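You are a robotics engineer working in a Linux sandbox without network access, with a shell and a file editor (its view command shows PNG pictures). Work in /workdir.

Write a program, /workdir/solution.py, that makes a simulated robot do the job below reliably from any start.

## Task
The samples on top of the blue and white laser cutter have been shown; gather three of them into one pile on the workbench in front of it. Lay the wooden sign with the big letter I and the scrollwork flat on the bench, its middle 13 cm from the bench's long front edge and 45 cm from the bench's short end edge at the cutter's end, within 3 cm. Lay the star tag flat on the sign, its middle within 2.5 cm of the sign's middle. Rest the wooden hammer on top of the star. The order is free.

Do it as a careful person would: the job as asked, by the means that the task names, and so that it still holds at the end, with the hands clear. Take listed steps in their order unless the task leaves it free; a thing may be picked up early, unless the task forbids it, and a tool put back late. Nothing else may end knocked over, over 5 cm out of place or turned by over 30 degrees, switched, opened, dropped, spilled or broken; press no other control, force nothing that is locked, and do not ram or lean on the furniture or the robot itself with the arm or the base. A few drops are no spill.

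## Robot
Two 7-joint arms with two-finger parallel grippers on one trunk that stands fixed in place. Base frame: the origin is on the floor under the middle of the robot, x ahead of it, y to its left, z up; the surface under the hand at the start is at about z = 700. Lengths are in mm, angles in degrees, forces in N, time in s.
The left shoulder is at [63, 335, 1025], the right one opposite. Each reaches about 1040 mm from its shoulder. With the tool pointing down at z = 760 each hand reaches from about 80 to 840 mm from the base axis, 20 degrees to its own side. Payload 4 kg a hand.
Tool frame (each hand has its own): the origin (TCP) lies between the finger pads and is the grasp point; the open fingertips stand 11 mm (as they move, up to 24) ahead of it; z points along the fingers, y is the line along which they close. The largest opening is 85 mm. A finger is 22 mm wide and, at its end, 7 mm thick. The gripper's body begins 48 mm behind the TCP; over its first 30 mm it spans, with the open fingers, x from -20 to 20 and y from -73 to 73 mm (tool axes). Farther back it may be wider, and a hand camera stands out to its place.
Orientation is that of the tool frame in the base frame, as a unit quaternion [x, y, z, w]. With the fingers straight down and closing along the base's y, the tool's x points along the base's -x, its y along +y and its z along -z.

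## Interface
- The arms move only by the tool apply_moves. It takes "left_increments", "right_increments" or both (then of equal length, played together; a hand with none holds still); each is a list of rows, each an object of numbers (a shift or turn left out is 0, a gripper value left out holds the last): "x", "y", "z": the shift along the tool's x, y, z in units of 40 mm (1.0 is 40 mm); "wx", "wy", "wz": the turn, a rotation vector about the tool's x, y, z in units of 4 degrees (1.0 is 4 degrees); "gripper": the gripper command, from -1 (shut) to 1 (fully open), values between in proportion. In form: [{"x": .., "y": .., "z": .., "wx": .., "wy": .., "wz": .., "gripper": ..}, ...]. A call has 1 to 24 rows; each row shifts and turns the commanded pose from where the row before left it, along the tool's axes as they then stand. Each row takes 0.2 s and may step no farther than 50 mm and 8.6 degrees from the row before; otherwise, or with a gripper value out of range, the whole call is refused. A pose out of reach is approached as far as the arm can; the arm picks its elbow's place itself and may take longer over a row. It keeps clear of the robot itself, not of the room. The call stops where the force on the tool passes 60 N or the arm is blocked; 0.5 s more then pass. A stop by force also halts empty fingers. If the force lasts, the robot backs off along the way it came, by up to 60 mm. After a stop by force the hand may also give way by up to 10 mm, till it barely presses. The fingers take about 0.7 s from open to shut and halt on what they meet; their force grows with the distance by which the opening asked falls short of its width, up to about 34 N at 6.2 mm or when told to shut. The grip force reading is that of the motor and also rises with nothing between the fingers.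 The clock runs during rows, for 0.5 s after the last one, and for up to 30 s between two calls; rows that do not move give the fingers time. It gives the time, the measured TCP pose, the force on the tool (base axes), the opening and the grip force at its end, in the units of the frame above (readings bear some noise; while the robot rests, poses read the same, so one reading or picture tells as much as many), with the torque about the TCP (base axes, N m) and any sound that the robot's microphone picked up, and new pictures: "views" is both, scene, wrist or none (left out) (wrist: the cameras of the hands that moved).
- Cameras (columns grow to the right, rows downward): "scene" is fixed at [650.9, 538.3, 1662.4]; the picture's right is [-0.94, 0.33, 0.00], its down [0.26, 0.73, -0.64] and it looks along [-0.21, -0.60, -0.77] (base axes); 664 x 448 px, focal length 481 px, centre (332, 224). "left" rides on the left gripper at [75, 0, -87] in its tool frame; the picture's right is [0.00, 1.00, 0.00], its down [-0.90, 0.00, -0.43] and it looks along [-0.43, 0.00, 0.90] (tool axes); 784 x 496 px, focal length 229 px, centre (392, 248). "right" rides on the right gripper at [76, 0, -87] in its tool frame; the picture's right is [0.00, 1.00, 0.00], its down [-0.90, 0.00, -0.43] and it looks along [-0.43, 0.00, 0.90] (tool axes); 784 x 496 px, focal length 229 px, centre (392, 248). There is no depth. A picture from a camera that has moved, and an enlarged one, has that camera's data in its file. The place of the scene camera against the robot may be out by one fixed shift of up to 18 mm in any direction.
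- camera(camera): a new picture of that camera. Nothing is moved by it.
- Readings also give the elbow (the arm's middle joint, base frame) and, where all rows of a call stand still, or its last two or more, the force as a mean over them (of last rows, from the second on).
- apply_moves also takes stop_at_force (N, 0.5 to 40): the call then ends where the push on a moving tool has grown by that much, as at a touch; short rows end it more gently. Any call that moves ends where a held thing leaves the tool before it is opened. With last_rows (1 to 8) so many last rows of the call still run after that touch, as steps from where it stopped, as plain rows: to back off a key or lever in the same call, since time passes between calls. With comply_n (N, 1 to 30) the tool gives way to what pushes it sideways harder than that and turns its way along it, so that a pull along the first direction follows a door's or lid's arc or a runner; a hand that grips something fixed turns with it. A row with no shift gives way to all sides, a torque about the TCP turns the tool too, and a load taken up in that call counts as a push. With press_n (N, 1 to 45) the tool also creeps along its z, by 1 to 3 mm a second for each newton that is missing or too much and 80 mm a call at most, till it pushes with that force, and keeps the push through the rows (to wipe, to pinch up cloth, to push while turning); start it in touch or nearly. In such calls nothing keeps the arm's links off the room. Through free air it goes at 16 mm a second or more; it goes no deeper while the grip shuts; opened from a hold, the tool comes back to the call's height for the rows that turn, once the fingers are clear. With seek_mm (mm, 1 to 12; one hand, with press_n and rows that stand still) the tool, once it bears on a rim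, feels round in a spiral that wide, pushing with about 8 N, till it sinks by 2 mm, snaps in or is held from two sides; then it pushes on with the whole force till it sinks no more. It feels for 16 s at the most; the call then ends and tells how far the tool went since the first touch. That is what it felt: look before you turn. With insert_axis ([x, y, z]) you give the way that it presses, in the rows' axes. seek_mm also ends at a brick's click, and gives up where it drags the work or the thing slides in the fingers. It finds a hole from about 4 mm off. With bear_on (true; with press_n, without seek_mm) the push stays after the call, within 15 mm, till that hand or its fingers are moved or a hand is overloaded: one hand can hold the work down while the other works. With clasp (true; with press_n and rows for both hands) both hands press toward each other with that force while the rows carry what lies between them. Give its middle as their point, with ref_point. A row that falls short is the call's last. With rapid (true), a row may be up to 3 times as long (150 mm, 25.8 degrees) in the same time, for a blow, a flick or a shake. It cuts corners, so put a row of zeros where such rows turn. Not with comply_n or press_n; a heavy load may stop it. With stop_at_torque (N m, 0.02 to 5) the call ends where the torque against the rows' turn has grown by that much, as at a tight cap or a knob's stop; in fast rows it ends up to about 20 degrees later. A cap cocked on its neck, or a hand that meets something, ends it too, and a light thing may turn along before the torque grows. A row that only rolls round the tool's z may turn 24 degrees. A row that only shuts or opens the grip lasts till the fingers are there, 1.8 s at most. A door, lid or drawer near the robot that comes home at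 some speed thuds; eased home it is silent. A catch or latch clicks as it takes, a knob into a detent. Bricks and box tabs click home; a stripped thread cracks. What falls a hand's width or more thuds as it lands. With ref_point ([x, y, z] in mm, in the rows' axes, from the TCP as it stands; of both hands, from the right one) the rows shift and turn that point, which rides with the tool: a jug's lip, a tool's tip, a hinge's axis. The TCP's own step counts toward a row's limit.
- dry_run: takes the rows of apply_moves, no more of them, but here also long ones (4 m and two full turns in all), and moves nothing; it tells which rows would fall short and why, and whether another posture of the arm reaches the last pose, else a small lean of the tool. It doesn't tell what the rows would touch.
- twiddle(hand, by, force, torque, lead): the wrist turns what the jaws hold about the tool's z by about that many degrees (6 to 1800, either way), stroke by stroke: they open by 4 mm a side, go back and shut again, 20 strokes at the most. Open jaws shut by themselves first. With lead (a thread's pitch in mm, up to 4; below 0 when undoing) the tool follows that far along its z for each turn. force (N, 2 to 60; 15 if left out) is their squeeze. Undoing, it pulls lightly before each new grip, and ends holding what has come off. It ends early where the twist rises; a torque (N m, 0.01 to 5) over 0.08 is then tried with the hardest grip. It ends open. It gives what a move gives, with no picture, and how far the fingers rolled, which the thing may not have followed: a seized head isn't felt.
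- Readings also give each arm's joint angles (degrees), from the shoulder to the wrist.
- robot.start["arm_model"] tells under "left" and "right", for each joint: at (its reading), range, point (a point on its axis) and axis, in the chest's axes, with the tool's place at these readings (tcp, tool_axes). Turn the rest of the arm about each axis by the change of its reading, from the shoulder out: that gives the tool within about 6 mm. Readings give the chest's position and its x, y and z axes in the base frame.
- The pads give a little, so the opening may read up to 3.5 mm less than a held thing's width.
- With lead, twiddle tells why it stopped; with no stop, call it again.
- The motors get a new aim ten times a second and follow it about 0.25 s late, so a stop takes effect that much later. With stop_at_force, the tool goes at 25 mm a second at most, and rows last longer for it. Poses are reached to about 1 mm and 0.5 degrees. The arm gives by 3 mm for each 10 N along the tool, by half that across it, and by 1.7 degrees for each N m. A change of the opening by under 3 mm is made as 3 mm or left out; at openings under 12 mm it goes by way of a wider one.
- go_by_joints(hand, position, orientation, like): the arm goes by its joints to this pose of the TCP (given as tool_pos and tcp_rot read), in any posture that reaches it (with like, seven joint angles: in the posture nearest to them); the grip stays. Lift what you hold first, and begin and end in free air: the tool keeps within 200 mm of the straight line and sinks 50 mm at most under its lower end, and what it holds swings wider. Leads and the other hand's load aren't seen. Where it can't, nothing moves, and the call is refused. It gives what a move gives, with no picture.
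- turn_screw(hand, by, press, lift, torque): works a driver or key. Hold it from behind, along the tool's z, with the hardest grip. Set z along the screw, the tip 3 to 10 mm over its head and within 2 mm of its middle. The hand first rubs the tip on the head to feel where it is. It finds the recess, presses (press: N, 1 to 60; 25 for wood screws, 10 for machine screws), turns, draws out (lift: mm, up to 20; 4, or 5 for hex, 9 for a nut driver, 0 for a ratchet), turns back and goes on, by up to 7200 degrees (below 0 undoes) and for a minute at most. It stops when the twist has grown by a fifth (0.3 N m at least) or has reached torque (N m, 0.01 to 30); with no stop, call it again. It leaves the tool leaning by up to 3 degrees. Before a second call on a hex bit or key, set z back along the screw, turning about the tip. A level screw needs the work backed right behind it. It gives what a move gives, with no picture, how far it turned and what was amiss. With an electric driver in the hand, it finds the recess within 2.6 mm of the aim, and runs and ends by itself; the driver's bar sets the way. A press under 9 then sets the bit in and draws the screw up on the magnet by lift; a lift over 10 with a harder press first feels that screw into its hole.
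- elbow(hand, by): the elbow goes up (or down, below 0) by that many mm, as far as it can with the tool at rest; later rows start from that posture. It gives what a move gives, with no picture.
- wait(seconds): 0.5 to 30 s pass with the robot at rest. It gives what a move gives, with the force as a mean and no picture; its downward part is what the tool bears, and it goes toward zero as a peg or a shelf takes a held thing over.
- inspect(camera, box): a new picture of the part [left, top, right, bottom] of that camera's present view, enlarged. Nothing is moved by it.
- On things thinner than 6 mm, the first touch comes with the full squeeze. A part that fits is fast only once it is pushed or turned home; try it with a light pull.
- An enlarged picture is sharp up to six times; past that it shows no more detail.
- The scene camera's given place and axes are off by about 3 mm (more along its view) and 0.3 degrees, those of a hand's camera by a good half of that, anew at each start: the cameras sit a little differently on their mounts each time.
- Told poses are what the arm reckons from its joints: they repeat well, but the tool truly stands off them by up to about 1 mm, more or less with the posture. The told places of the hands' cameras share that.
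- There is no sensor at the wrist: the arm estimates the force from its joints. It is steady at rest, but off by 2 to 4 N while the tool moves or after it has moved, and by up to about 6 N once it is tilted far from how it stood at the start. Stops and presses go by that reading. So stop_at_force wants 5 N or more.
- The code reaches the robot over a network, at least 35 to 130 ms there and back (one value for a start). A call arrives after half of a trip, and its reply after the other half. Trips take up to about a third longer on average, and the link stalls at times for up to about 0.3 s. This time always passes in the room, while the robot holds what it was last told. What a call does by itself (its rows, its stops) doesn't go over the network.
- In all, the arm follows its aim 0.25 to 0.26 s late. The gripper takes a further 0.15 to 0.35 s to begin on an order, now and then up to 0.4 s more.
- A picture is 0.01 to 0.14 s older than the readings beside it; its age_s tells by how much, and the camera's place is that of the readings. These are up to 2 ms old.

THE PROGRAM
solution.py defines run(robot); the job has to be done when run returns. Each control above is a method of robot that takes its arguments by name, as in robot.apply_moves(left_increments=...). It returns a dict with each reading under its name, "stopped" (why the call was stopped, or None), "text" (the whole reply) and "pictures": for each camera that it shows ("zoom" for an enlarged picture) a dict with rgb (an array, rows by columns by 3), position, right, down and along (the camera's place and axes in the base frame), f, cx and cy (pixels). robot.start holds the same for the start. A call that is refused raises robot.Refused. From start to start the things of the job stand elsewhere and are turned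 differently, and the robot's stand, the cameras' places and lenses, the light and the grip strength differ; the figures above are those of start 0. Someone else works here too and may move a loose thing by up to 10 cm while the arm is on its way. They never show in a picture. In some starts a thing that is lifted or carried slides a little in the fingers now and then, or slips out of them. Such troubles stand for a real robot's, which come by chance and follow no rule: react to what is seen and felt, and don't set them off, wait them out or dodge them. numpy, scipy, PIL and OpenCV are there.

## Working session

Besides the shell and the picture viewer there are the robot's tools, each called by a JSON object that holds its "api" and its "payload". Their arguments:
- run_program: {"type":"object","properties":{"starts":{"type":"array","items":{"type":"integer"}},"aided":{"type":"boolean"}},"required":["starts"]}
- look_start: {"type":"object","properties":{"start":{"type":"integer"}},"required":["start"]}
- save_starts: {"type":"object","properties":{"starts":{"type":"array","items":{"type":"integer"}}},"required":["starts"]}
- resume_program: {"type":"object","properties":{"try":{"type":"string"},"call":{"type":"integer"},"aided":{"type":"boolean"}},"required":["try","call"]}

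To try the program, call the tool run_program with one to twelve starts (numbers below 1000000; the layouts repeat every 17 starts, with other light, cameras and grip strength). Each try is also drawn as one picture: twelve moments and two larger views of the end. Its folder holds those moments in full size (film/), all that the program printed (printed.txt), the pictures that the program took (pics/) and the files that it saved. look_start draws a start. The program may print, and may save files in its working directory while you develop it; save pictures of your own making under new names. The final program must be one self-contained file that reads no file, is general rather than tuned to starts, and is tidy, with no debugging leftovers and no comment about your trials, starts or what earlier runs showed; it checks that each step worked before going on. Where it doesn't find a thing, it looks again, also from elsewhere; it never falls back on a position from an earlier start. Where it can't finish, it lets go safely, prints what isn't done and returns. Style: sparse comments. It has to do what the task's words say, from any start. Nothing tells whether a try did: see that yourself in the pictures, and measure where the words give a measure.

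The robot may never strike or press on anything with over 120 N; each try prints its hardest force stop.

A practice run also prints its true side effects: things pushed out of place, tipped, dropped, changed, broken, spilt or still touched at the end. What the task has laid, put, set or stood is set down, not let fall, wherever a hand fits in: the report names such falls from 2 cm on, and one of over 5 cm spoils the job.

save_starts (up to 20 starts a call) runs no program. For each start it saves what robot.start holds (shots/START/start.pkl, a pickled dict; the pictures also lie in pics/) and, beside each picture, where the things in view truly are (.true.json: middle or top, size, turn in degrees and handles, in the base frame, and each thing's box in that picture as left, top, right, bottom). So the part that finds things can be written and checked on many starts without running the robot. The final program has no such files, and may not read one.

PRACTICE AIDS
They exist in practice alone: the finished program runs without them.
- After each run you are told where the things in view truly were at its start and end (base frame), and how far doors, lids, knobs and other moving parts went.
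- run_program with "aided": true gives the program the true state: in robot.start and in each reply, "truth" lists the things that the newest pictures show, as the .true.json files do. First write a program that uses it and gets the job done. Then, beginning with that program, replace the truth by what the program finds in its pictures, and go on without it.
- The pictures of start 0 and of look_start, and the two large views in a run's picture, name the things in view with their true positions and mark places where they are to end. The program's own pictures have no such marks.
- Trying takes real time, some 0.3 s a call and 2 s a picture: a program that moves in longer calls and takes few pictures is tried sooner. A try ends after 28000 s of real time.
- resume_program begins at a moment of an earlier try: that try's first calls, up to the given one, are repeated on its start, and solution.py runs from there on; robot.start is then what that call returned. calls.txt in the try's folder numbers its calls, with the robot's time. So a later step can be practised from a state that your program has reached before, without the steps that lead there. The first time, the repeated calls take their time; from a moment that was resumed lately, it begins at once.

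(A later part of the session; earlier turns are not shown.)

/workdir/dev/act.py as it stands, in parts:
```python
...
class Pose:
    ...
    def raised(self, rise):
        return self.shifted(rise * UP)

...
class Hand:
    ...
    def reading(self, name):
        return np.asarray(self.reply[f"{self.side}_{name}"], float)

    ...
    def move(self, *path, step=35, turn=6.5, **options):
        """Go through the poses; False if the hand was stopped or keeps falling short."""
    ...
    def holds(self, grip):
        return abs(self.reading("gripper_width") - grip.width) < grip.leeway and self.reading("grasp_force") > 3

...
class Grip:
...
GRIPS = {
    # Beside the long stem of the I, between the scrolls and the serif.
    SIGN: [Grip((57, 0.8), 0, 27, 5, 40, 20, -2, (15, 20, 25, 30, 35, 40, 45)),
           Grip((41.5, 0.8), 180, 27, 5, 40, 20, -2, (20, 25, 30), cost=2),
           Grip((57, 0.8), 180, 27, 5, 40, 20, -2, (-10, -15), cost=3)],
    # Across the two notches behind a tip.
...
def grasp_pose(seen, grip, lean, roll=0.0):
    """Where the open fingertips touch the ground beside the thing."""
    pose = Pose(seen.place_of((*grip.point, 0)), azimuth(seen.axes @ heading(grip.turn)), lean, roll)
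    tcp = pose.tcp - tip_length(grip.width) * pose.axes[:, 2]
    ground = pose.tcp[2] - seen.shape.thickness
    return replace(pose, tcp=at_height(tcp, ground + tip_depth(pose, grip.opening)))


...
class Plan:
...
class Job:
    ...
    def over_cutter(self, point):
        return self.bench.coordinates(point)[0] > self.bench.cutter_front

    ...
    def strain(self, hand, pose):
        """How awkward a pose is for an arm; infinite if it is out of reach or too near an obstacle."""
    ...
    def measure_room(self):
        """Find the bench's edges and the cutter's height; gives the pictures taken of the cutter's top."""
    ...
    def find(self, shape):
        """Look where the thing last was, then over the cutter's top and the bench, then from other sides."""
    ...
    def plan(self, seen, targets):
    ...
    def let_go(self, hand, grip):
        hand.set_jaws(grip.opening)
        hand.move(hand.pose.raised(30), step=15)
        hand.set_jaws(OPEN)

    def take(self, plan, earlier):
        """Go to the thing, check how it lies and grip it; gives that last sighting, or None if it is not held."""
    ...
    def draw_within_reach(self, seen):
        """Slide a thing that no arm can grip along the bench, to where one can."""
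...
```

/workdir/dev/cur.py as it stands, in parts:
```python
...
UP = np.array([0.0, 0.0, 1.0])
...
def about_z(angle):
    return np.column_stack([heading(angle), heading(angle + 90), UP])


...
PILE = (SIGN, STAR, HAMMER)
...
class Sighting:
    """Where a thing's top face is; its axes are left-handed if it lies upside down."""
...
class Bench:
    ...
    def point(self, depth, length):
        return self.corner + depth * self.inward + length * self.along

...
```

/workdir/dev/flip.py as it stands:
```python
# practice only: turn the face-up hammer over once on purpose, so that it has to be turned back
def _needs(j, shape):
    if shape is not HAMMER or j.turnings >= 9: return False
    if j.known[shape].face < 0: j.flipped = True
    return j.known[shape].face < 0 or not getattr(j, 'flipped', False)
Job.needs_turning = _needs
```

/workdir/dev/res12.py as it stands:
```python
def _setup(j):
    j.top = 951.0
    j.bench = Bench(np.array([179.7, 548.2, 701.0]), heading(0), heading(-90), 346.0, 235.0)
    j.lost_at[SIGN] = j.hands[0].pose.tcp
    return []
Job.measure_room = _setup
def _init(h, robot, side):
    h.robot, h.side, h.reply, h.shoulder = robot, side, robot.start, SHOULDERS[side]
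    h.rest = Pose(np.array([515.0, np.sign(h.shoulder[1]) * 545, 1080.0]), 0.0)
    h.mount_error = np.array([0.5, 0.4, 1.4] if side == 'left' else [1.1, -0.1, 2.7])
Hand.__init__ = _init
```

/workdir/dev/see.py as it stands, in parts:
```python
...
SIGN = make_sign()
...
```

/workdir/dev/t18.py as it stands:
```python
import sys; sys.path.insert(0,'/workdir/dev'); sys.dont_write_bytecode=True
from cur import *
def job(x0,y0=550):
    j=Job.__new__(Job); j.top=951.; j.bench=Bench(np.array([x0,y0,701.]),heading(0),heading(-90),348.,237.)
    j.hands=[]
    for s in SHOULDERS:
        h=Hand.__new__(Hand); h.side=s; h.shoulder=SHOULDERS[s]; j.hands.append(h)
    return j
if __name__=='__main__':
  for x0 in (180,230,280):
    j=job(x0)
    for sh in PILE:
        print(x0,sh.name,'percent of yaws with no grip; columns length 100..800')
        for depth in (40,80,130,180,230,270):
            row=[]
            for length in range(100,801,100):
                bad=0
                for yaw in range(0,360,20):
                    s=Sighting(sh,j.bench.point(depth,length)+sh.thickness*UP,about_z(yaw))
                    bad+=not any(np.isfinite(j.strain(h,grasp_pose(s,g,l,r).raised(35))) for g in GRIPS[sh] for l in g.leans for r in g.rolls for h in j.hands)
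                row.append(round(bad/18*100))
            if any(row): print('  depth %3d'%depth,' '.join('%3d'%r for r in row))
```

View /workdir/view/x.png

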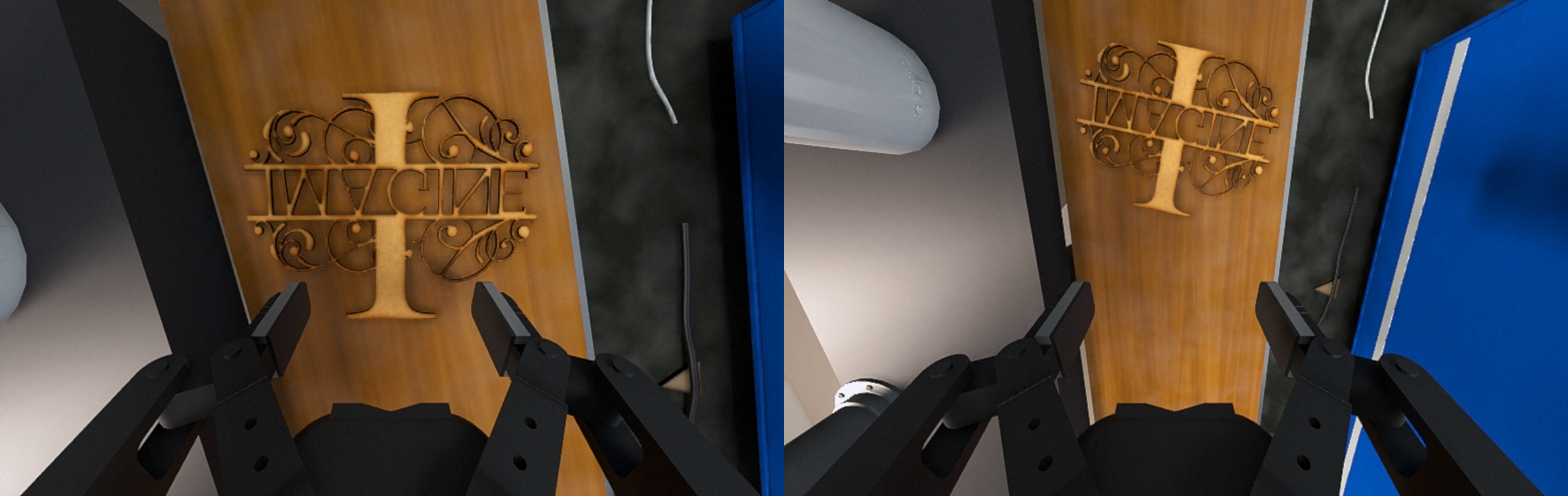

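```bash
cd /workdir && sed -n 52,62p runs/039_start12/calls.txt; cat > dev/exp9.py <<'E'
def _work(j):
    j.measure_room(); j.active = j.hands[1]
    j.lost_at[SIGN] = np.array([300., 305, 701]); j.find(SIGN)
    for u, lean in product((41.5, 44, 46.5, 49), (20, 30)):
        grip = Grip((u, 0.8), 180, 27, 5, 40, 20, -2, (lean,))
        if SIGN not in j.known: j.find(SIGN)
        s = j.known[SIGN]; plan = Plan(j.hands[1], grip, lean, 0, s, np.zeros(3)); h = plan.hand
        seen = j.take(plan, s); held = False
        if seen:
            p = h.pose; w = h.reading('gripper_width')
            held = h.move(p.raised(3), step=4) and h.move(p.raised(14), step=10) and h.holds(grip)
            h.move(p.raised(2), step=4); j.let_go(h, grip); j.known[SIGN] = seen
        print(u, lean, bool(seen), held, w if seen else '')
Job.work = _work
E
cat dev/see.py dev/act.py dev/res12.py dev/exp9.py dev/wrap.py > solution.py && python3 -B -c "import solution"
```

```text
52 106.7 s apply_moves
53 109.0 s apply_moves
54 110.2 s go_by_joints
55 110.3 s dry_run
56 115.7 s apply_moves
57 117.2 s apply_moves
58 118.2 s apply_moves
59 119.0 s dry_run
60 121.7 s apply_moves
61 123.5 s apply_moves
62 124.5 s apply_moves
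```

{"api": "resume_program", "payload": {"try": "039_start12", "call": 58}}

```text
start 12: the program ran to its end; ended at 304 s after 132 calls; force stops 0; side effects: monogram was dropped, not set down; monogram sign was let fall 27 cm into its place; picture: runs/040_start12/film.png
truly, at the start (base frame, mm): monogram sign middle [656.0, 87.0, 951.0], turned -90.0 degrees; bench front top [310.0, -620.0, 700.0], turned -90.0 degrees; star tag middle [601.0, -224.0, 951.0], turned -90.0 degrees; wooden hammer middle [752.0, 285.0, 959.0], turned -13.0 degrees; laser power switch middle [590.0, -323.0, 952.0], turned to 11.0 degrees (shut -11.0, open 11.0); beam ready key middle [627.0, -289.0, 954.0], slid to -0.0 (shut 0.0, open 3.0); pumpkin tag middle [690.0, -125.0, 951.0], turned -90.0 degrees; spider cutout middle [698.0, -109.0, 957.0], turned -36.0 degrees; spider cutout middle [697.0, -113.0, 954.0], turned -38.0 degrees; test pulse key middle [627.0, -337.0, 954.0], slid to -0.0 (shut 0.0, open 3.0); tube current knob middle [665.0, -339.0, 959.0], turned to 81.0 degrees (shut 0.0, open 270.0); heart tag middle [737.0, -242.0, 960.0], turned -90.0 degrees; heart tag middle [739.0, -236.0, 957.0], turned -87.0 degrees; heart tag middle [739.0, -236.0, 954.0], turned -87.0 degrees; heart tag middle [740.0, -236.0, 951.0], turned -87.0 degrees; laser lid middle [672.0, 103.0, 945.0], turned to -0.0 degrees (shut 0.0, open 100.0)
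truly, at the end (base frame, mm): monogram sign middle [307.0, 305.0, 701.0], turned -7.0 degrees; bench front top [310.0, -620.0, 700.0], turned -90.0 degrees; star tag middle [601.0, -224.0, 951.0], turned -90.0 degrees; wooden hammer middle [752.0, 285.0, 959.0], turned -13.0 degrees; laser power switch middle [590.0, -323.0, 952.0], turned to 11.0 degrees (shut -11.0, open 11.0); test pulse key middle [627.0, -337.0, 954.0], slid to -0.0 (shut 0.0, open 3.0); tube current knob middle [665.0, -339.0, 959.0], turned to 81.0 degrees (shut 0.0, open 270.0); beam ready key middle [627.0, -289.0, 954.0], slid to -0.0 (shut 0.0, open 3.0); design dial middle [500.0, -760.0, 749.0], turned to 50.0 degrees (shut 0.0, open 100.0); heart tag middle [737.0, -242.0, 960.0], turned -90.0 degrees; white string middle [489.0, 397.0, 701.0]; heart tag middle [739.0, -236.0, 957.0], turned -87.0 degrees; console lead middle [467.0, -385.0, 703.0]; start key middle [498.0, -817.0, 740.0], slid to -0.0 (shut 0.0, open 3.0); coin middle [650.0, -745.0, 701.0], turned -90.0 degrees
truly, parts that move: laser power switch turns from -11 (shut) to 11 (open) degrees: 11 at the start, 11 to 11 on the way, 11 at the end; beam ready key slides from 0 (shut) to 3 (open) mm: -0 at the start, -0 to -0 on the way, -0 at the end; test pulse key slides from 0 (shut) to 3 (open) mm: -0 at the start, -0 to -0 on the way, -0 at the end; tube current knob turns from 0 (shut) to 270 (open) degrees: 81 at the start, 81 to 81 on the way, 81 at the end; laser lid turns from 0 (shut) to 100 (open) degrees: -0 at the start, -0 to -0 on the way, -0 at the end; design dial turns from 0 (shut) to 100 (open) degrees: 50 at the start, 50 to 50 on the way, 50 at the end; start key slides from 0 (shut) to 3 (open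) mm: -0 at the start, -0 to -0 on the way, -0 at the end
41.5 20 False False 
41.5 30 True False 26.0
44 20 True False 24.3
44 30 True False 25.3
46.5 20 True False 23.2
46.5 30 True False 23.9
49 20 True False 23.6
49 30 True True 23.6
Not done: sign, star, hammer not in place.
```

```bash
cd /workdir && cp dev/final_v3.py solution.py; d=$(ls -d runs/* | tail -1); echo $d; grep -e pick -e STOP -e recog $d/events.txt | cut -c1-140
```

```text
runs/040_start12
  6 126.8 recognise sign [299.5 304.5 703.5] yaw -102.0 f-1 q 0.60/0.99 d [ 0.4 -0.1 -0.4]
 13 136.5 pick False p [290.  256.4 729.4] w 18.4 g 0.1 F [ 0.3 -0.9  7.7] off [1.6 0.4 3.7]
 23 151.1 recognise sign [301.7 304.5 703.6] yaw -101.7 f-1 q 0.62/0.97 d [ 0.2  0.  -0.2]
 30 160.9 pick True p [291.7 252.4 726.7] w 26.0 g 20.5 F [ 0.2 -0.5  6.3] off [1.7 0.2 0.9]
 31 162.5   STOP stopped in row 1 (right hand): the held thing left the tool; the commanded pose is now the measured one
 38 172.6 recognise sign [303.6 305.3 703.5] yaw -101.3 f-1 q 0.62/0.99 d [ 2.   0.8 -0.2]
 45 182.5 pick True p [292.7 254.9 727.3] w 24.3 g 20.6 F [-1.5 -2.6  8.2] off [0.1 0.7 1.7]
 46 183.8   STOP stopped in row 1 (right hand): the held thing left the tool; the commanded pose is now the measured one
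 53 193.2 recognise sign [305.1 305.9 703.5] yaw -101.1 f-1 q 0.61/0.98 d [1.5 0.6 0.1]
 60 203.2 pick True p [293.9 251.3 726.6] w 25.3 g 17.1 F [-0.1  0.1  3.5] off [0.4 0.3 1. ]
 61 204.9   STOP stopped in row 1 (right hand): the held thing left the tool; the commanded pose is now the measured one
 68 214.4 recognise sign [306.5 307.  703.3] yaw -100.8 f-1 q 0.60/1.00 d [ 1.4  1.2 -0.2]
 75 224.0 pick True p [296.4 254.2 727.7] w 23.2 g 18.1 F [-0.4 -3.9 10.8] off [0.9 0.8 2.3]
 76 225.0   STOP stopped in row 1 (right hand): the held thing left the tool; the commanded pose is now the measured one
 83 234.4 recognise sign [308.1 306.8 703.5] yaw -100.4 f-1 q 0.60/0.98 d [ 1.6 -0.2  0.2]
 90 244.1 pick True p [297.6 249.6 726.5] w 23.9 g 20.7 F [-0.8 -0.8  4.7] off [0.9 0.2 0.9]
 92 245.9   STOP stopped in row 2 (right hand): the held thing left the tool; the commanded pose is now the measured one
 99 255.3 recognise sign [307.8 307.3 703.2] yaw -99.4 f-1 q 0.60/1.00 d [-0.3  0.5 -0.3]
106 264.6 pick True p [296.8 252.5 727.1] w 23.6 g 21.5 F [-2.   1.1  4.7] off [-0.9  1.6  1.9]
108 266.4   STOP stopped in row 2 (right hand): the held thing left the tool; the commanded pose is now the measured one
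115 276.0 recognise sign [307.4 303.7 703.4] yaw -97.6 f-1 q 0.62/0.98 d [-0.5 -3.6  0.2]
122 285.1 pick True p [298.2 244.5 726.5] w 23.6 g 21.0 F [-3.4  0.5  4.5] off [-0.3  1.2  1.1]
```

```bash
cd /workdir && python3 - <<'E'
a=open('dev/act.py').read()
x="           Grip((41.5, 0.8), 180, 27, 5, 40, 20, -2, (20, 25, 30), cost=2),\n"
assert x in a
open('dev/act.py','w').write(a.replace(x,''))
E
cat dev/see.py dev/act.py > dev/cur.py && cat > dev/t19.py <<'E'
from t18 import *
from multiprocessing import Pool
def grippable(j,s): return any(np.isfinite(j.strain(h,grasp_pose(s,g,l,r).raised(35))) for g in GRIPS[s.shape] for l in g.leans for r in g.rolls for h in j.hands)
def one(a):
    x0,k,depth=a; j=job(x0); sh=PILE[k]; row=[]; row0=[]
    def choose(options):
        o=min(options,key=lambda o:o[0]); j.got=o[3] if np.isfinite(o[0]) else None
    j.choose=choose
    for length in (120,250,450,650):
        bad=bad0=0
        for yaw in range(0,360 if k!=1 else 72,30):
            s=Sighting(sh,j.bench.point(depth,length)+sh.thickness*UP,about_z(yaw))
            bad0+=not grippable(j,s)
            for n in range(3):
                if grippable(j,s): break
                j.draw_within_reach(s)
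                if j.got is None: break
                s=replace(s,middle=s.middle+0.65*(j.got[2].tcp-j.got[1].tcp))
            bad+=not grippable(j,s)
        row.append('%d>%d'%(bad0,bad))
    return '%d %s depth %d: %s'%(x0,sh.name,depth,' '.join(row))
if __name__=='__main__':
    for r in Pool(2).imap(one,[(x0,k,d) for x0 in (180,230,280) for k in range(3) for d in (40,80,130,230,290)]):
        if r.count('0>0')<4 or '10>0' in r: print(r)
E
cd dev && time python3 -B t19.py
```

```text
180 sign depth 40: 12>0 12>0 12>0 12>0
180 sign depth 80: 9>0 3>0 2>0 2>0
180 sign depth 130: 2>0 0>0 0>0 0>0
180 sign depth 230: 1>0 1>0 0>0 0>0
180 sign depth 290: 9>0 9>0 7>0 7>0
180 star depth 40: 3>0 3>0 3>0 3>0
180 star depth 290: 1>0 0>0 0>0 0>0
180 hammer depth 40: 5>0 1>0 1>0 1>0
180 hammer depth 80: 2>0 0>0 0>0 0>0
180 hammer depth 290: 1>0 2>0 1>0 1>0
230 sign depth 40: 7>0 0>0 0>0 0>0
230 sign depth 80: 2>0 0>0 0>0 0>0
230 sign depth 130: 1>0 0>0 0>0 0>0
230 sign depth 290: 9>0 9>0 7>0 7>0
230 hammer depth 40: 1>0 0>0 0>0 0>0
230 hammer depth 290: 1>0 1>0 1>0 1>0
280 sign depth 40: 2>0 0>0 0>0 0>0
280 sign depth 80: 1>0 0>0 0>0 0>0
280 sign depth 290: 9>0 9>0 7>0 7>0
280 hammer depth 290: 1>0 1>0 1>0 1>0
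real	0m12.504s
user	0m23.972s
sys	0m0.085s
```

```bash
cd /workdir && cat > dev/drag.py <<'E'
# practice only: each thing is first laid aside and dragged once
_plan0, _transfer0 = Job.plan, Job.transfer
def _plan(j, seen, targets):
    done = j.__dict__.setdefault('dragged', set())
    if not j.over_cutter(seen.middle) and seen.shape not in done:
        done.add(seen.shape); return None
    return _plan0(j, seen, targets)
def _transfer(j, shape, aside):
    return _transfer0(j, shape, aside or j.over_cutter(j.known[shape].middle))
Job.plan, Job.transfer = _plan, _transfer
E
cat dev/see.py dev/act.py dev/flip.py dev/drag.py dev/wrap.py > solution.py && python3 -B -c "import solution"
```

```text
(no output)
```

{"api": "run_program", "payload": {"starts": [9,12,4,7], "aided": true}}

```text
start 9: the program ran to its end; ended at 505 s after 330 calls; force stops 0; side effects: none; picture: runs/041_start9/film.png
truly, at the start (base frame, mm): monogram sign middle [769.0, 49.0, 951.0], turned -90.0 degrees; bench front top [410.0, -620.0, 700.0], turned -90.0 degrees; star tag middle [701.0, -224.0, 951.0], turned -90.0 degrees; wooden hammer middle [726.0, 198.0, 959.0], turned 164.0 degrees
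truly, at the end (base frame, mm): monogram sign middle [403.0, 100.0, 701.0], turned -135.0 degrees; bench front top [410.0, -620.0, 700.0], turned -90.0 degrees; star tag middle [409.0, 108.0, 704.0], turned -48.0 degrees; wooden hammer middle [403.0, 90.0, 715.0], turned 73.0 degrees; laser power switch middle [690.0, -323.0, 952.0], turned to 11.0 degrees (shut -11.0, open 11.0); test pulse key middle [727.0, -337.0, 954.0], slid to -0.0 (shut 0.0, open 3.0); tube current knob middle [765.0, -339.0, 959.0], turned to 81.0 degrees (shut 0.0, open 270.0); beam ready key middle [727.0, -289.0, 954.0], slid to -0.0 (shut 0.0, open 3.0); design dial middle [600.0, -760.0, 749.0], turned to 50.0 degrees (shut 0.0, open 100.0); console lead middle [567.0, -385.0, 703.0]; start key middle [598.0, -817.0, 740.0], slid to -0.0 (shut 0.0, open 3.0)
truly, parts that move: laser power switch turns from -11 (shut) to 11 (open) degrees: 11 at the start, 11 to 11 on the way, 11 at the end; test pulse key slides from 0 (shut) to 3 (open) mm: -0 at the start, -0 to -0 on the way, -0 at the end; tube current knob turns from 0 (shut) to 270 (open) degrees: 81 at the start, 81 to 81 on the way, 81 at the end; beam ready key slides from 0 (shut) to 3 (open) mm: -0 at the start, -0 to -0 on the way, -0 at the end; design dial turns from 0 (shut) to 100 (open) degrees: 50 at the start, 50 to 50 on the way, 50 at the end; start key slides from 0 (shut) to 3 (open) mm: -0 at the start, -0 to -0 on the way, -0 at the end; laser lid turns from 0 (shut) to 100 (open) degrees: -0 at the start, -0 to -0 on the way, -0 at the end
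The pile is complete.

start 12: the program ran to its end; ended at 619 s after 323 calls; force stops 0; side effects: none; picture: runs/041_start12/film.png
truly, at the start (base frame, mm): monogram sign middle [656.0, 87.0, 951.0], turned -90.0 degrees; bench front top [310.0, -620.0, 700.0], turned -90.0 degrees; star tag middle [601.0, -224.0, 951.0], turned -90.0 degrees; wooden hammer middle [752.0, 285.0, 959.0], turned -13.0 degrees; laser power switch middle [590.0, -323.0, 952.0], turned to 11.0 degrees (shut -11.0, open 11.0); beam ready key middle [627.0, -289.0, 954.0], slid to -0.0 (shut 0.0, open 3.0); pumpkin tag middle [690.0, -125.0, 951.0], turned -90.0 degrees; spider cutout middle [698.0, -109.0, 957.0], turned -36.0 degrees; spider cutout middle [697.0, -113.0, 954.0], turned -38.0 degrees; test pulse key middle [627.0, -337.0, 954.0], slid to -0.0 (shut 0.0, open 3.0); tube current knob middle [665.0, -339.0, 959.0], turned to 81.0 degrees (shut 0.0, open 270.0); heart tag middle [737.0, -242.0, 960.0], turned -90.0 degrees; heart tag middle [739.0, -236.0, 957.0], turned -87.0 degrees; heart tag middle [739.0, -236.0, 954.0], turned -87.0 degrees; heart tag middle [740.0, -236.0, 951.0], turned -87.0 degrees; laser lid middle [672.0, 103.0, 945.0], turned to -0.0 degrees (shut 0.0, open 100.0)
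truly, at the end (base frame, mm): monogram sign middle [310.0, 89.0, 701.0], turned -65.0 degrees; bench front top [310.0, -620.0, 700.0], turned -90.0 degrees; star tag middle [307.0, 85.0, 704.0], turned 84.0 degrees; wooden hammer middle [299.0, 77.0, 715.0], turned -11.0 degrees; laser power switch middle [590.0, -323.0, 952.0], turned to 11.0 degrees (shut -11.0, open 11.0); test pulse key middle [627.0, -337.0, 954.0], slid to -0.0 (shut 0.0, open 3.0); tube current knob middle [665.0, -339.0, 959.0], turned to 81.0 degrees (shut 0.0, open 270.0); beam ready key middle [627.0, -289.0, 954.0], slid to -0.0 (shut 0.0, open 3.0); design dial middle [500.0, -760.0, 749.0], turned to 50.0 degrees (shut 0.0, open 100.0); heart tag middle [737.0, -242.0, 960.0], turned -90.0 degrees; heart tag middle [739.0, -236.0, 957.0], turned -87.0 degrees; console lead middle [467.0, -385.0, 703.0]; start key middle [498.0, -817.0, 740.0], slid to -0.0 (shut 0.0, open 3.0); coin middle [650.0, -745.0, 701.0], turned -90.0 degrees
truly, parts that move: laser power switch turns from -11 (shut) to 11 (open) degrees: 11 at the start, 11 to 11 on the way, 11 at the end; beam ready key slides from 0 (shut) to 3 (open) mm: -0 at the start, -0 to -0 on the way, -0 at the end; test pulse key slides from 0 (shut) to 3 (open) mm: -0 at the start, -0 to -0 on the way, -0 at the end; tube current knob turns from 0 (shut) to 270 (open) degrees: 81 at the start, 81 to 81 on the way, 81 at the end; laser lid turns from 0 (shut) to 100 (open) degrees: -0 at the start, -0 to -0 on the way, -0 at the end; design dial turns from 0 (shut) to 100 (open) degrees: 50 at the start, 50 to 50 on the way, 50 at the end; start key slides from 0 (shut) to 3 (open) mm: -0 at the start, -0 to -0 on the way, -0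 at the end
The pile is complete.

start 4: the program ran to its end; ended at 550 s after 319 calls; force stops 0; side effects: none; picture: runs/041_start4/film.png
truly, at the start (base frame, mm): monogram sign middle [719.0, 49.0, 951.0], turned -90.0 degrees; bench front top [360.0, -620.0, 700.0], turned -90.0 degrees; star tag middle [651.0, -224.0, 951.0], turned -90.0 degrees; wooden hammer middle [657.0, 253.0, 959.0], turned 39.0 degrees; laser power switch middle [640.0, -323.0, 952.0], turned to 11.0 degrees (shut -11.0, open 11.0); beam ready key middle [677.0, -289.0, 954.0], slid to -0.0 (shut 0.0, open 3.0)
truly, at the end (base frame, mm): monogram sign middle [356.0, 93.0, 701.0], turned -63.0 degrees; bench front top [360.0, -620.0, 700.0], turned -90.0 degrees; star tag middle [360.0, 96.0, 704.0], turned -1.0 degrees; wooden hammer middle [353.0, 73.0, 715.0], turned 48.0 degrees; laser power switch middle [640.0, -323.0, 952.0], turned to 11.0 degrees (shut -11.0, open 11.0); test pulse key middle [677.0, -337.0, 954.0], slid to -0.0 (shut 0.0, open 3.0); tube current knob middle [715.0, -339.0, 959.0], turned to 81.0 degrees (shut 0.0, open 270.0); beam ready key middle [677.0, -289.0, 954.0], slid to -0.0 (shut 0.0, open 3.0); design dial middle [550.0, -760.0, 749.0], turned to 50.0 degrees (shut 0.0, open 100.0); console lead middle [517.0, -385.0, 703.0]; heart tag middle [787.0, -242.0, 960.0], turned -90.0 degrees; start key middle [548.0, -817.0, 740.0], slid to -0.0 (shut 0.0, open 3.0); heart tag middle [789.0, -236.0, 957.0], turned -87.0 degrees; heart tag middle [789.0, -236.0, 954.0], turned -87.0 degrees; heart tag middle [790.0, -236.0, 951.0], turned -87.0 degrees
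truly, parts that move: laser power switch turns from -11 (shut) to 11 (open) degrees: 11 at the start, 11 to 11 on the way, 11 at the end; beam ready key slides from 0 (shut) to 3 (open) mm: -0 at the start, -0 to -0 on the way, -0 at the end; test pulse key slides from 0 (shut) to 3 (open) mm: -0 at the start, -0 to -0 on the way, -0 at the end; tube current knob turns from 0 (shut) to 270 (open) degrees: 81 at the start, 81 to 81 on the way, 81 at the end; design dial turns from 0 (shut) to 100 (open) degrees: 50 at the start, 50 to 50 on the way, 50 at the end; start key slides from 0 (shut) to 3 (open) mm: -0 at the start, -0 to -0 on the way, -0 at the end; laser lid turns from 0 (shut) to 100 (open) degrees: -0 at the start, -0 to -0 on the way, -0 at the end
The pile is complete.

start 7: the program ran to its end; ended at 440 s after 245 calls; force stops 0; side effects: none; picture: runs/041_start7/film.png
truly, at the start (base frame, mm): monogram sign middle [719.0, 49.0, 951.0], turned -90.0 degrees; bench front top [360.0, -620.0, 700.0], turned -90.0 degrees; star tag middle [651.0, -224.0, 951.0], turned -90.0 degrees; wooden hammer middle [676.0, 260.0, 959.0], turned 91.0 degrees; laser power switch middle [640.0, -323.0, 952.0], turned to 11.0 degrees (shut -11.0, open 11.0); beam ready key middle [677.0, -289.0, 954.0], slid to -0.0 (shut 0.0, open 3.0); pumpkin tag middle [740.0, -125.0, 951.0], turned -90.0 degrees; spider cutout middle [748.0, -109.0, 957.0], turned -36.0 degrees; spider cutout middle [747.0, -113.0, 954.0], turned -38.0 degrees; test pulse key middle [677.0, -337.0, 954.0], slid to -0.0 (shut 0.0, open 3.0); laser lid middle [722.0, 103.0, 945.0], turned to -0.0 degrees (shut 0.0, open 100.0); tube current knob middle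 [715.0, -339.0, 959.0], turned to 81.0 degrees (shut 0.0, open 270.0); heart tag middle [787.0, -242.0, 960.0], turned -90.0 degrees; heart tag middle [789.0, -236.0, 957.0], turned -87.0 degrees; heart tag middle [789.0, -236.0, 954.0], turned -87.0 degrees; heart tag middle [790.0, -236.0, 951.0], turned -87.0 degrees
truly, at the end (base frame, mm): monogram sign middle [359.0, 99.0, 701.0], turned -151.0 degrees; bench front top [360.0, -620.0, 700.0], turned -90.0 degrees; star tag middle [360.0, 104.0, 704.0], turned 0.0 degrees; wooden hammer middle [354.0, 80.0, 715.0], turned 49.0 degrees; laser power switch middle [640.0, -323.0, 952.0], turned to 11.0 degrees (shut -11.0, open 11.0); test pulse key middle [677.0, -337.0, 954.0], slid to -0.0 (shut 0.0, open 3.0); tube current knob middle [715.0, -339.0, 959.0], turned to 81.0 degrees (shut 0.0, open 270.0); beam ready key middle [677.0, -289.0, 954.0], slid to -0.0 (shut 0.0, open 3.0); design dial middle [550.0, -760.0, 749.0], turned to 50.0 degrees (shut 0.0, open 100.0); console lead middle [517.0, -385.0, 703.0]; plywood pumpkin face middle [905.0, -355.0, 1041.0], turned -99.0 degrees; heart tag middle [787.0, -242.0, 960.0], turned -90.0 degrees; pumpkin face cutout middle [906.0, -353.0, 1027.0], turned -97.0 degrees; pumpkin face cutout middle [906.0, -349.0, 1038.0], turned -98.0 degrees; pumpkin face cutout middle [906.0, -353.0, 1024.0], turned -98.0 degrees; pumpkin face cutout middle [906.0, -349.0, 1036.0], turned -98.0 degrees
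truly, parts that move: laser power switch turns from -11 (shut) to 11 (open) degrees: 11 at the start, 11 to 11 on the way, 11 at the end; beam ready key slides from 0 (shut) to 3 (open) mm: -0 at the start, -0 to -0 on the way, -0 at the end; test pulse key slides from 0 (shut) to 3 (open) mm: -0 at the start, -0 to -0 on the way, -0 at the end; laser lid turns from 0 (shut) to 100 (open) degrees: -0 at the start, -0 to -0 on the way, -0 at the end; tube current knob turns from 0 (shut) to 270 (open) degrees: 81 at the start, 81 to 81 on the way, 81 at the end; design dial turns from 0 (shut) to 100 (open) degrees: 50 at the start, 50 to 50 on the way, 50 at the end
The pile is complete.
```

```bash
cd /workdir && cp dev/final_v3.py solution.py; for d in runs/041_*; do echo $d; grep -E -e 'push|turn_over|search (sign|star|hammer): [sh].* 7[012][0-9]\.[0-9 ]*\] yaw|False|dry|STOP' $d/events.txt | sed 's/array//g' | cut -c1-170; done
```

```text
runs/041_start12
 40  85.6 push [(([ 322., -146.,  712.]), ([70.,  0.,  0.]), 0.8), (([ 322., -146.,  712.]), ([ 61., -35.,   0.]), 0.8)] left yaw -60 lean -0 p [ 390.4 -146.7  799.4] w 8
 46  99.7 search sign: sign [ 351.5 -137.   711.9] yaw -31.3 f-1 q 0.49/1.00 T [353.0, -140.0, 701.0] -121.0 0
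 53 110.9 search sign: sign [ 352.7 -136.9  711.9] yaw -31.3 f-1 q 0.49/1.00 T [353.0, -140.0, 701.0] -121.0 0
 60 121.0 search sign: sign [ 352.1 -137.4  711.9] yaw -31.2 f-1 q 0.49/1.00 T [353.0, -140.0, 701.0] -121.0 0
 67 130.7 search sign: sign [ 352.  -137.8  711.9] yaw -31.3 f-1 q 0.47/1.00 T [353.0, -140.0, 701.0] -121.0 0
 74 140.4 search sign: sign [ 352.5 -137.3  711.8] yaw -31.3 f-1 q 0.53/1.00 T [353.0, -140.0, 701.0] -121.0 0
 83 159.3 search sign: sign [ 354.4 -139.   711.8] yaw -30.7 f-1 q 0.51/1.00 T [353.0, -140.0, 701.0] -121.0 0
 90 169.1 search sign: sign [ 354.2 -138.9  711.9] yaw -30.8 f-1 q 0.50/1.00 T [353.0, -140.0, 701.0] -121.0 0
 97 178.8 search sign: sign [ 354.3 -139.   711.8] yaw -30.7 f-1 q 0.52/1.00 T [353.0, -140.0, 701.0] -121.0 0
104 188.5 search sign: sign [ 353.9 -139.1  711.9] yaw -30.7 f-1 q 0.47/1.00 T [353.0, -140.0, 701.0] -121.0 0
111 198.3 search sign: sign [ 353.7 -139.4  711.9] yaw -30.7 f-1 q 0.46/1.00 T [353.0, -140.0, 701.0] -121.0 0
118 208.0 search sign: sign [ 353.9 -139.3  711.9] yaw -30.7 f-1 q 0.47/1.00 T [353.0, -140.0, 701.0] -121.0 0
126 225.0 search sign: sign [ 354.6 -140.9  710.5] yaw -30.9 f1 q 0.47/1.00 T [353.0, -140.0, 701.0] -121.0 0
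184 329.1 push [(([295., 324., 711.]), ([ 0., 70.,  0.]), 0.8), (([295., 324., 711.]), ([35., 61.,  0.]), 0.8)] right yaw 120 lean 15 p [365.9 321.4 803.3] w 84.7 g 0.0 F
192 348.7 search star: star [380.2 322.3 711.5] yaw 23.6 f1 q 0.88/1.00 T [382.0, 330.0, 701.0] 11.0 0
235 438.0   STOP stopped in row 1 (left hand): the held thing left the tool; the commanded pose is now the measured one
241 447.5 turn_over p [ 309.5 -150.   836.6] w 85.1 g 0.0 F [ 0.1  0.7 -0.3]
259 487.0 turn_over p [ 382.6 -364.2  844.5] w 85.1 g 0.1 F [-0.6  0.6 -0.9]
262 491.7 search hammer: hammer [ 308.2 -353.6  724.7] yaw -8.7 f-1 q 0.75/1.00 T [311.0, -348.0, 708.0] -9.0 179
278 526.4 turn_over p [ 404.9 -262.4  844.4] w 85.1 g 0.1 F [ 0.2 -0.1  2. ]
281 531.1 search hammer: hammer [ 331.9 -259.9  724.8] yaw -0.7 f1 q 0.74/1.00 T [333.0, -265.0, 709.0] 0.0 0
289 548.6 push [(([ 352., -260.,  725.]), ([-35., -61.,   0.]), 0.9), (([ 352., -260.,  725.]), ([ 0., 70.,  0.]), 1.0)] right yaw 60 lean -15 p [ 354.7 -185.1  811.4] w 
294 560.6 search hammer: hammer [ 330.6 -194.8  724.8] yaw -3.9 f1 q 0.74/1.00 T [332.0, -200.0, 709.0] -3.0 0
runs/041_start4
 40  81.8 push [(([ 365., -145.,  705.]), ([ 61., -35.,   0.]), 0.7), (([ 365., -145.,  705.]), ([ 35., -61.,   0.]), 0.7)] left yaw -60 lean 0 p [ 399.3 -205.3  799.4] w
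 46 102.6 search sign: sign [ 371.6 -159.4  705.5] yaw -56.4 f1 q 0.81/0.99 T [370.0, -160.0, 701.0] -146.0 0
103 198.9 push [(([343., 333., 705.]), ([ 0., 70.,  0.]), 0.7), (([343., 333., 705.]), ([35., 61.,  0.]), 0.7)] right yaw 60 lean 15 p [410.1 329.7 800.4] w 85.2 g 0.0 F 
108 210.2   dry: right hand would fall short: row 2 (row 2: joint 4 at its end (1 is at the shoulder); short by 34.0 mm and 3.0 degrees; another posture of the arm reache
109 210.2   dry: right hand would fall short: row 2 (row 2: joint 4 at its end (1 is at the shoulder); short by 26.0 mm and 2.0 degrees; another posture of the arm reache
110 210.2   dry: right hand would fall short: row 2 (row 2: joint 4 at its end (1 is at the shoulder); short by 21.0 mm and 2.0 degrees; another posture of the arm reache
111 210.2   dry: right hand would fall short: row 2 (row 2: joint 4 at its end (1 is at the shoulder); short by 41.0 mm and 2.0 degrees; another posture of the arm reache
112 210.2   dry: right hand would fall short: row 3, 4 (row 3: joint 4 at its end (1 is at the shoulder); short by 106.0 mm and 0.0 degrees; no clear posture reaches the 
113 210.2   dry: right hand would fall short: row 3 (row 3: joint 4 at its end (1 is at the shoulder); short by 26.0 mm and 3.0 degrees; another posture of the arm reache
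117 220.5 search star: star [424.4 322.8 705.7] yaw 71.5 f1 q 0.91/1.00 T [429.0, 331.0, 701.0] -13.0 0
130 236.7 carry False p [425.9 308.8 739.7] w 75.6 g 1.9 F [ 0.8  1.8 -1.3]
136 243.1 search star: star [430.6 322.1 705.7] yaw 71.4 f1 q 0.88/1.00 T [434.0, 329.0, 701.0] -13.0 0
149 260.5 carry False p [418.4 324.1 739.7] w 82.0 g 0.2 F [-0.1  0.   1.4]
155 267.1 search star: star [432.4 322.6 705.7] yaw -0.3 f1 q 0.91/1.00 T [438.0, 330.0, 701.0] -12.0 0
169 286.3   STOP stopped in row 8 (right hand): the held thing left the tool; the commanded pose is now the measured one
169 286.3 carry False p [378.6 152.5 739.9] w 74.4 g 0.1 F [-0.5  2.4 -0.8]
175 292.7 search star: star [398.9 213.8 705.7] yaw 4.8 f1 q 0.88/0.85 T [401.0, 221.0, 703.0] -7.0 1
224 371.9 turn_over p [ 309.2 -156.6  830.6] w 85.2 g 0.2 F [-0.6 -1.6  0.6]
239 401.5   STOP stopped in row 7 (right hand): the held thing left the tool; the commanded pose is now the measured one
241 404.6 turn_over p [ 437.4 -207.7  811.7] w 85.2 g 0.0 F [-0.1  0.2  4.5]
244 407.6 search hammer: hammer [ 354.1 -245.6  718.7] yaw -0.3 f1 q 0.77/1.00 T [355.0, -253.0, 709.0] 1.0 0
259 433.5 turn_over p [ 434.  -351.8  838. ] w 84.8 g 0.1 F [ 0.1  4.2 -3.2]
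262 437.7 search hammer: hammer [ 361.8 -326.8  718.6] yaw 4.1 f-1 q 0.77/1.00 T [362.0, -321.0, 708.0] 4.0 179
278 470.8 turn_over p [ 435.3 -213.8  838.4] w 85.2 g 0.1 F [-1.  -2.4  2.9]
281 475.2 search hammer: hammer [ 366.8 -243.8  718.7] yaw 0.2 f1 q 0.80/1.00 T [367.0, -249.0, 709.0] 1.0 0
289 493.3 push [(([ 387., -244.,  719.]), ([ -0., -70.,   0.]), 0.8), (([ 387., -244.,  719.]), ([ 0., 70.,  0.]), 0.8)] right yaw 30 lean -15 p [ 392.  -171.1  812.3] w 
294 506.0 search hammer: hammer [ 365.6 -176.   718.7] yaw 1.1 f1 q 0.80/1.00 T [367.0, -183.0, 709.0] 2.0 0
runs/041_start7
 40  78.4 push [(([ 369., -149.,  704.]), ([ 35., -61.,   0.]), 0.7), (([ 369., -149.,  704.]), ([ -0., -70.,   0.]), 0.7)] left yaw -60 lean 0 p [ 404.4 -210.9  799.3] w
 47  96.0 search sign: sign [ 380.8 -169.8  704.4] yaw -59.6 f1 q 0.81/0.97 T [382.0, -171.0, 701.0] -150.0 0
104 187.8 push [(([343., 338., 703.]), ([ 0., 70.,  0.]), 0.7), (([343., 338., 703.]), ([35., 61.,  0.]), 0.7)] right yaw 60 lean 15 p [410.  333.4 802.1] w 85.1 g 0.1 F 
109 199.1   dry: right hand would fall short: row 2 (row 2: joint 4 at its end (1 is at the shoulder); short by 33.0 mm and 2.0 degrees; another posture of the arm reache
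110 199.1   dry: right hand would fall short: row 2 (row 2: joint 4 at its end (1 is at the shoulder); short by 25.0 mm and 2.0 degrees; another posture of the arm reache
111 199.1   dry: right hand would fall short: row 2 (row 2: joint 4 at its end (1 is at the shoulder); short by 19.0 mm and 2.0 degrees; another posture of the arm reache
112 199.1   dry: right hand would fall short: row 3 (row 3: joint 4 at its end (1 is at the shoulder); short by 39.0 mm and 2.0 degrees; another posture of the arm reache
113 199.1   dry: right hand would fall short: row 3 (row 3: joint 4 at its end (1 is at the shoulder); short by 23.0 mm and 3.0 degrees; another posture of the arm reache
117 208.7 search star: star [416.7 327.4 703.7] yaw 72.3 f1 q 0.90/1.00 T [419.0, 333.0, 701.0] -12.0 0
166 286.5 turn_over p [ 262.8 -241.7  829.5] w 85.1 g 0.0 F [-1.1 -1.3  0.4]
185 325.7 turn_over p [ 442.3 -350.3  837.8] w 85.1 g 0.0 F [-1.2 -1.2 -0.3]
188 329.9 search hammer: hammer [ 378.8 -330.1  717.1] yaw -2.1 f-1 q 0.79/1.00 T [378.0, -323.0, 708.0] -3.0 179
204 362.3 turn_over p [ 462.6 -222.8  836.5] w 85.1 g 0.1 F [ 0.8  0.5 -1.1]
207 366.6 search hammer: hammer [ 392.  -242.2  717.1] yaw -6.2 f1 q 0.76/1.00 T [390.0, -249.0, 709.0] -5.0 0
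215 385.6 push [(([ 412., -244.,  717.]), ([-35., -61.,   0.]), 0.8), (([ 412., -244.,  717.]), ([ 0., 70.,  0.]), 0.8)] right yaw 0 lean 0 p [ 411.5 -174.3  812.1] w 85.
220 397.2 search hammer: hammer [ 392.2 -180.8  717.2] yaw -6.5 f1 q 0.81/1.00 T [390.0, -187.0, 709.0] -6.0 0
runs/041_start9
 40  79.0 push [(([ 418., -147.,  703.]), ([70.,  0.,  0.]), 0.7), (([ 418., -147.,  703.]), ([ 61., -35.,   0.]), 0.7)] left yaw -60 lean 0 p [ 478.5 -181.8  799.5] w 85
 48  95.6 search sign: sign [ 444.1 -158.2  704. ] yaw -44.8 f1 q 0.73/0.98 T [447.0, -157.0, 701.0] -135.0 0
105 186.4 push [(([418., 340., 705.]), ([61., 35.,  0.]), 0.7), (([418., 340., 705.]), ([35., 61.,  0.]), 0.7)] right yaw 60 lean 30 p [471.9 364.  805.3] w 85.2 g 0.0 F 
110 198.6   dry: right hand would fall short: row 3, 4 (row 3: joint 4 at its end (1 is at the shoulder); short by 120.0 mm and 2.0 degrees; another posture of the arm re
111 198.6   dry: right hand would fall short: row 3, 4 (row 3: joint 4 at its end (1 is at the shoulder); short by 100.0 mm and 3.0 degrees; another posture of the arm re
112 198.6   dry: right hand would fall short: row 2, 3 (row 2: joint 4 at its end (1 is at the shoulder); short by 87.0 mm and 5.0 degrees; another posture of the arm rea
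113 198.6   dry: right hand would fall short: row 2, 3 (row 2: joint 4 at its end (1 is at the shoulder); short by 84.0 mm and 7.0 degrees; another posture of the arm rea
114 198.6   dry: right hand would fall short: row 2, 3 (row 2: joint 4 at its end (1 is at the shoulder); short by 77.0 mm and 8.0 degrees; another posture of the arm rea
115 198.6   dry: right hand would fall short: row 3, 4 (row 3: joint 4 at its end (1 is at the shoulder); short by 146.0 mm and 0.0 degrees; another posture of the arm re
116 198.6   dry: right hand would fall short: row 2 (row 2: joint 4 at its end (1 is at the shoulder); short by 69.0 mm and 4.0 degrees; another posture of the arm reache
117 198.6   dry: right hand would fall short: row 3, 4 (row 3: joint 4 at its end (1 is at the shoulder); short by 86.0 mm and 4.0 degrees; another posture of the arm rea
118 198.6   dry: right hand would fall short: row 2 (row 2: joint 4 at its end (1 is at the shoulder); short by 61.0 mm and 5.0 degrees; another posture of the arm reache
119 198.6   dry: right hand would fall short: row 3, 4 (row 3: joint 4 at its end (1 is at the shoulder); short by 77.0 mm and 11.0 degrees; another posture of the arm re
120 198.6   dry: right hand would fall short: row 2 (row 2: joint 4 at its end (1 is at the shoulder); short by 45.0 mm and 5.0 degrees; another posture of the arm reache
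121 198.6   dry: right hand would fall short: row 3 (row 3: joint 4 at its end (1 is at the shoulder); short by 51.0 mm and 7.0 degrees; another posture of the arm reache
122 198.6   dry: right hand would fall short: row 2 (row 2: joint 4 at its end (1 is at the shoulder); short by 11.0 mm and 1.0 degrees; another posture of the arm reache
123 198.6   dry: right hand would fall short: row 2 (row 2: joint 4 at its end (1 is at the shoulder); short by 25.0 mm and 2.0 degrees; another posture of the arm reache
124 198.6   dry: right hand would fall short: row 3, 4 (row 3: joint 4 at its end (1 is at the shoulder); short by 107.0 mm and 2.0 degrees; another posture of the arm re
130 207.1 search star: star [451.2 411.2 704.6] yaw 60.3 f1 q 0.91/0.89 T [456.0, 420.0, 701.0] -24.0 0
133 212.5   dry: right hand would fall short: row 3, 4 (row 3: joint 4 at its end (1 is at the shoulder); short by 251.0 mm and 16.0 degrees; another posture of the arm r
134 212.5   dry: right hand would fall short: row 3, 4 (row 3: joint 4 at its end (1 is at the shoulder); short by 251.0 mm and 16.0 degrees; another posture of the arm r
135 212.5   dry: right hand would fall short: row 3, 4 (row 3: joint 4 at its end (1 is at the shoulder); short by 251.0 mm and 16.0 degrees; another posture of the arm r
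136 212.5   dry: right hand would fall short: row 3, 4 (row 3: joint 4 at its end (1 is at the shoulder); short by 251.0 mm and 16.0 degrees; another posture of the arm r
137 212.5   dry: right hand would fall short: row 3, 4 (row 3: joint 4 at its end (1 is at the shoulder); short by 251.0 mm and 16.0 degrees; another posture of the arm r
138 212.5   dry: right hand would fall short: row 3, 4 (row 3: joint 4 at its end (1 is at the shoulder); short by 251.0 mm and 16.0 degrees; another posture of the arm r
139 212.5   dry: right hand would fall short: row 3, 4 (row 3: joint 4 at its end (1 is at the shoulder); short by 251.0 mm and 16.0 degrees; another posture of the arm r
140 212.5   dry: right hand would fall short: row 3, 4 (row 3: joint 4 at its end (1 is at the shoulder); short by 251.0 mm and 16.0 degrees; another posture of the arm r
141 212.5   dry: right hand would fall short: row 3, 4 (row 3: joint 4 at its end (1 is at the shoulder); short by 251.0 mm and 16.0 degrees; another posture of the arm r
142 212.5   dry: right hand would fall short: row 3, 4 (row 3: joint 4 at its end (1 is at the shoulder); short by 251.0 mm and 16.0 degrees; another posture of the arm r
143 212.5   dry: right hand would fall short: row 3, 4 (row 3: joint 4 at its end (1 is at the shoulder); short by 251.0 mm and 16.0 degrees; another posture of the arm r
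144 212.5   dry: right hand would fall short: row 3, 4 (row 3: joint 4 at its end (1 is at the shoulder); short by 251.0 mm and 16.0 degrees; another posture of the arm r
145 212.5   dry: right hand would fall short: row 3, 4 (row 3: joint 4 at its end (1 is at the shoulder); short by 251.0 mm and 16.0 degrees; another posture of the arm r
146 212.5   dry: right hand would fall short: row 3, 4 (row 3: joint 4 at its end (1 is at the shoulder); short by 251.0 mm and 16.0 degrees; another posture of the arm r
147 212.5   dry: right hand would fall short: row 3, 4 (row 3: joint 4 at its end (1 is at the shoulder); short by 251.0 mm and 16.0 degrees; another posture of the arm r
148 212.5   dry: right hand would fall short: row 3, 4, 8 (row 3: joint 4 at its end (1 is at the shoulder); short by 251.0 mm and 16.0 degrees; another posture of the ar
149 212.5   dry: right hand would fall short: row 3, 4 (row 3: joint 4 at its end (1 is at the shoulder); short by 251.0 mm and 16.0 degrees; another posture of the arm r
196 288.5 turn_over p [456.7 -47.9 830.5] w 85.2 g 0.1 F [-0.2 -1.4  0.9]
211 315.6   STOP stopped in row 6 (right hand): the held thing left the tool; the commanded pose is now the measured one
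213 318.5 turn_over p [487.9 -93.4 801.2] w 85.2 g 0.1 F [-1.5  0.1 -0.8]
216 321.9 search hammer: hammer [ 407.5 -133.3  717.8] yaw -0.3 f1 q 0.83/1.00 T [405.0, -140.0, 709.0] 0.0 0
231 346.8 turn_over p [ 486.9 -240.6  837.3] w 85.2 g 0.0 F [-0.2  0.2  0.7]
234 351.0 search hammer: hammer [ 417.  -217.5  718. ] yaw 2.2 f-1 q 0.84/1.00 T [415.0, -211.0, 708.0] 2.0 179
250 382.2 turn_over p [ 492.4 -106.9  838.6] w 85.2 g 0.1 F [-1.2 -0.2 -0.3]
253 386.2 search hammer: hammer [ 428.2 -116.   718.2] yaw 9.2 f1 q 0.77/1.00 T [427.0, -123.0, 709.0] 10.0 0
261 402.6 push [(([ 448., -113.,  718.]), ([ -0., -70.,   0.]), 0.7), (([ 448., -113.,  718.]), ([ 35., -61.,   0.]), 0.7)] right yaw 30 lean 0 p [ 447.9 -182.4  811.8] w
266 413.6 search hammer: hammer [ 430.8 -181.7  717.8] yaw 28.7 f1 q 0.73/0.94 T [432.0, -190.0, 709.0] 30.0 0
280 432.4   STOP stopped in row 6 (right hand): the held thing left the tool; the commanded pose is now the measured one
280 432.4 carry False p [433.8 -59.  753. ] w 0.0 g 20.2 F [0.  0.1 0.1]
286 439.6 search hammer: hammer [ 420.5 -129.1  717.7] yaw 36.7 f1 q 0.82/1.00 T [423.0, -136.0, 709.0] 38.0 0
299 457.4   STOP stopped in row 3 (right hand): the held thing left the tool; the commanded pose is now the measured one
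299 457.4 carry False p [ 437.6 -119.4  754.1] w 0.0 g 19.7 F [ 0.2 -0.4  0.6]
305 465.0 search hammer: hammer [ 414.3 -137.4  717.8] yaw 38.3 f1 q 0.79/1.00 T [416.0, -143.0, 709.0] 39.0 0
```

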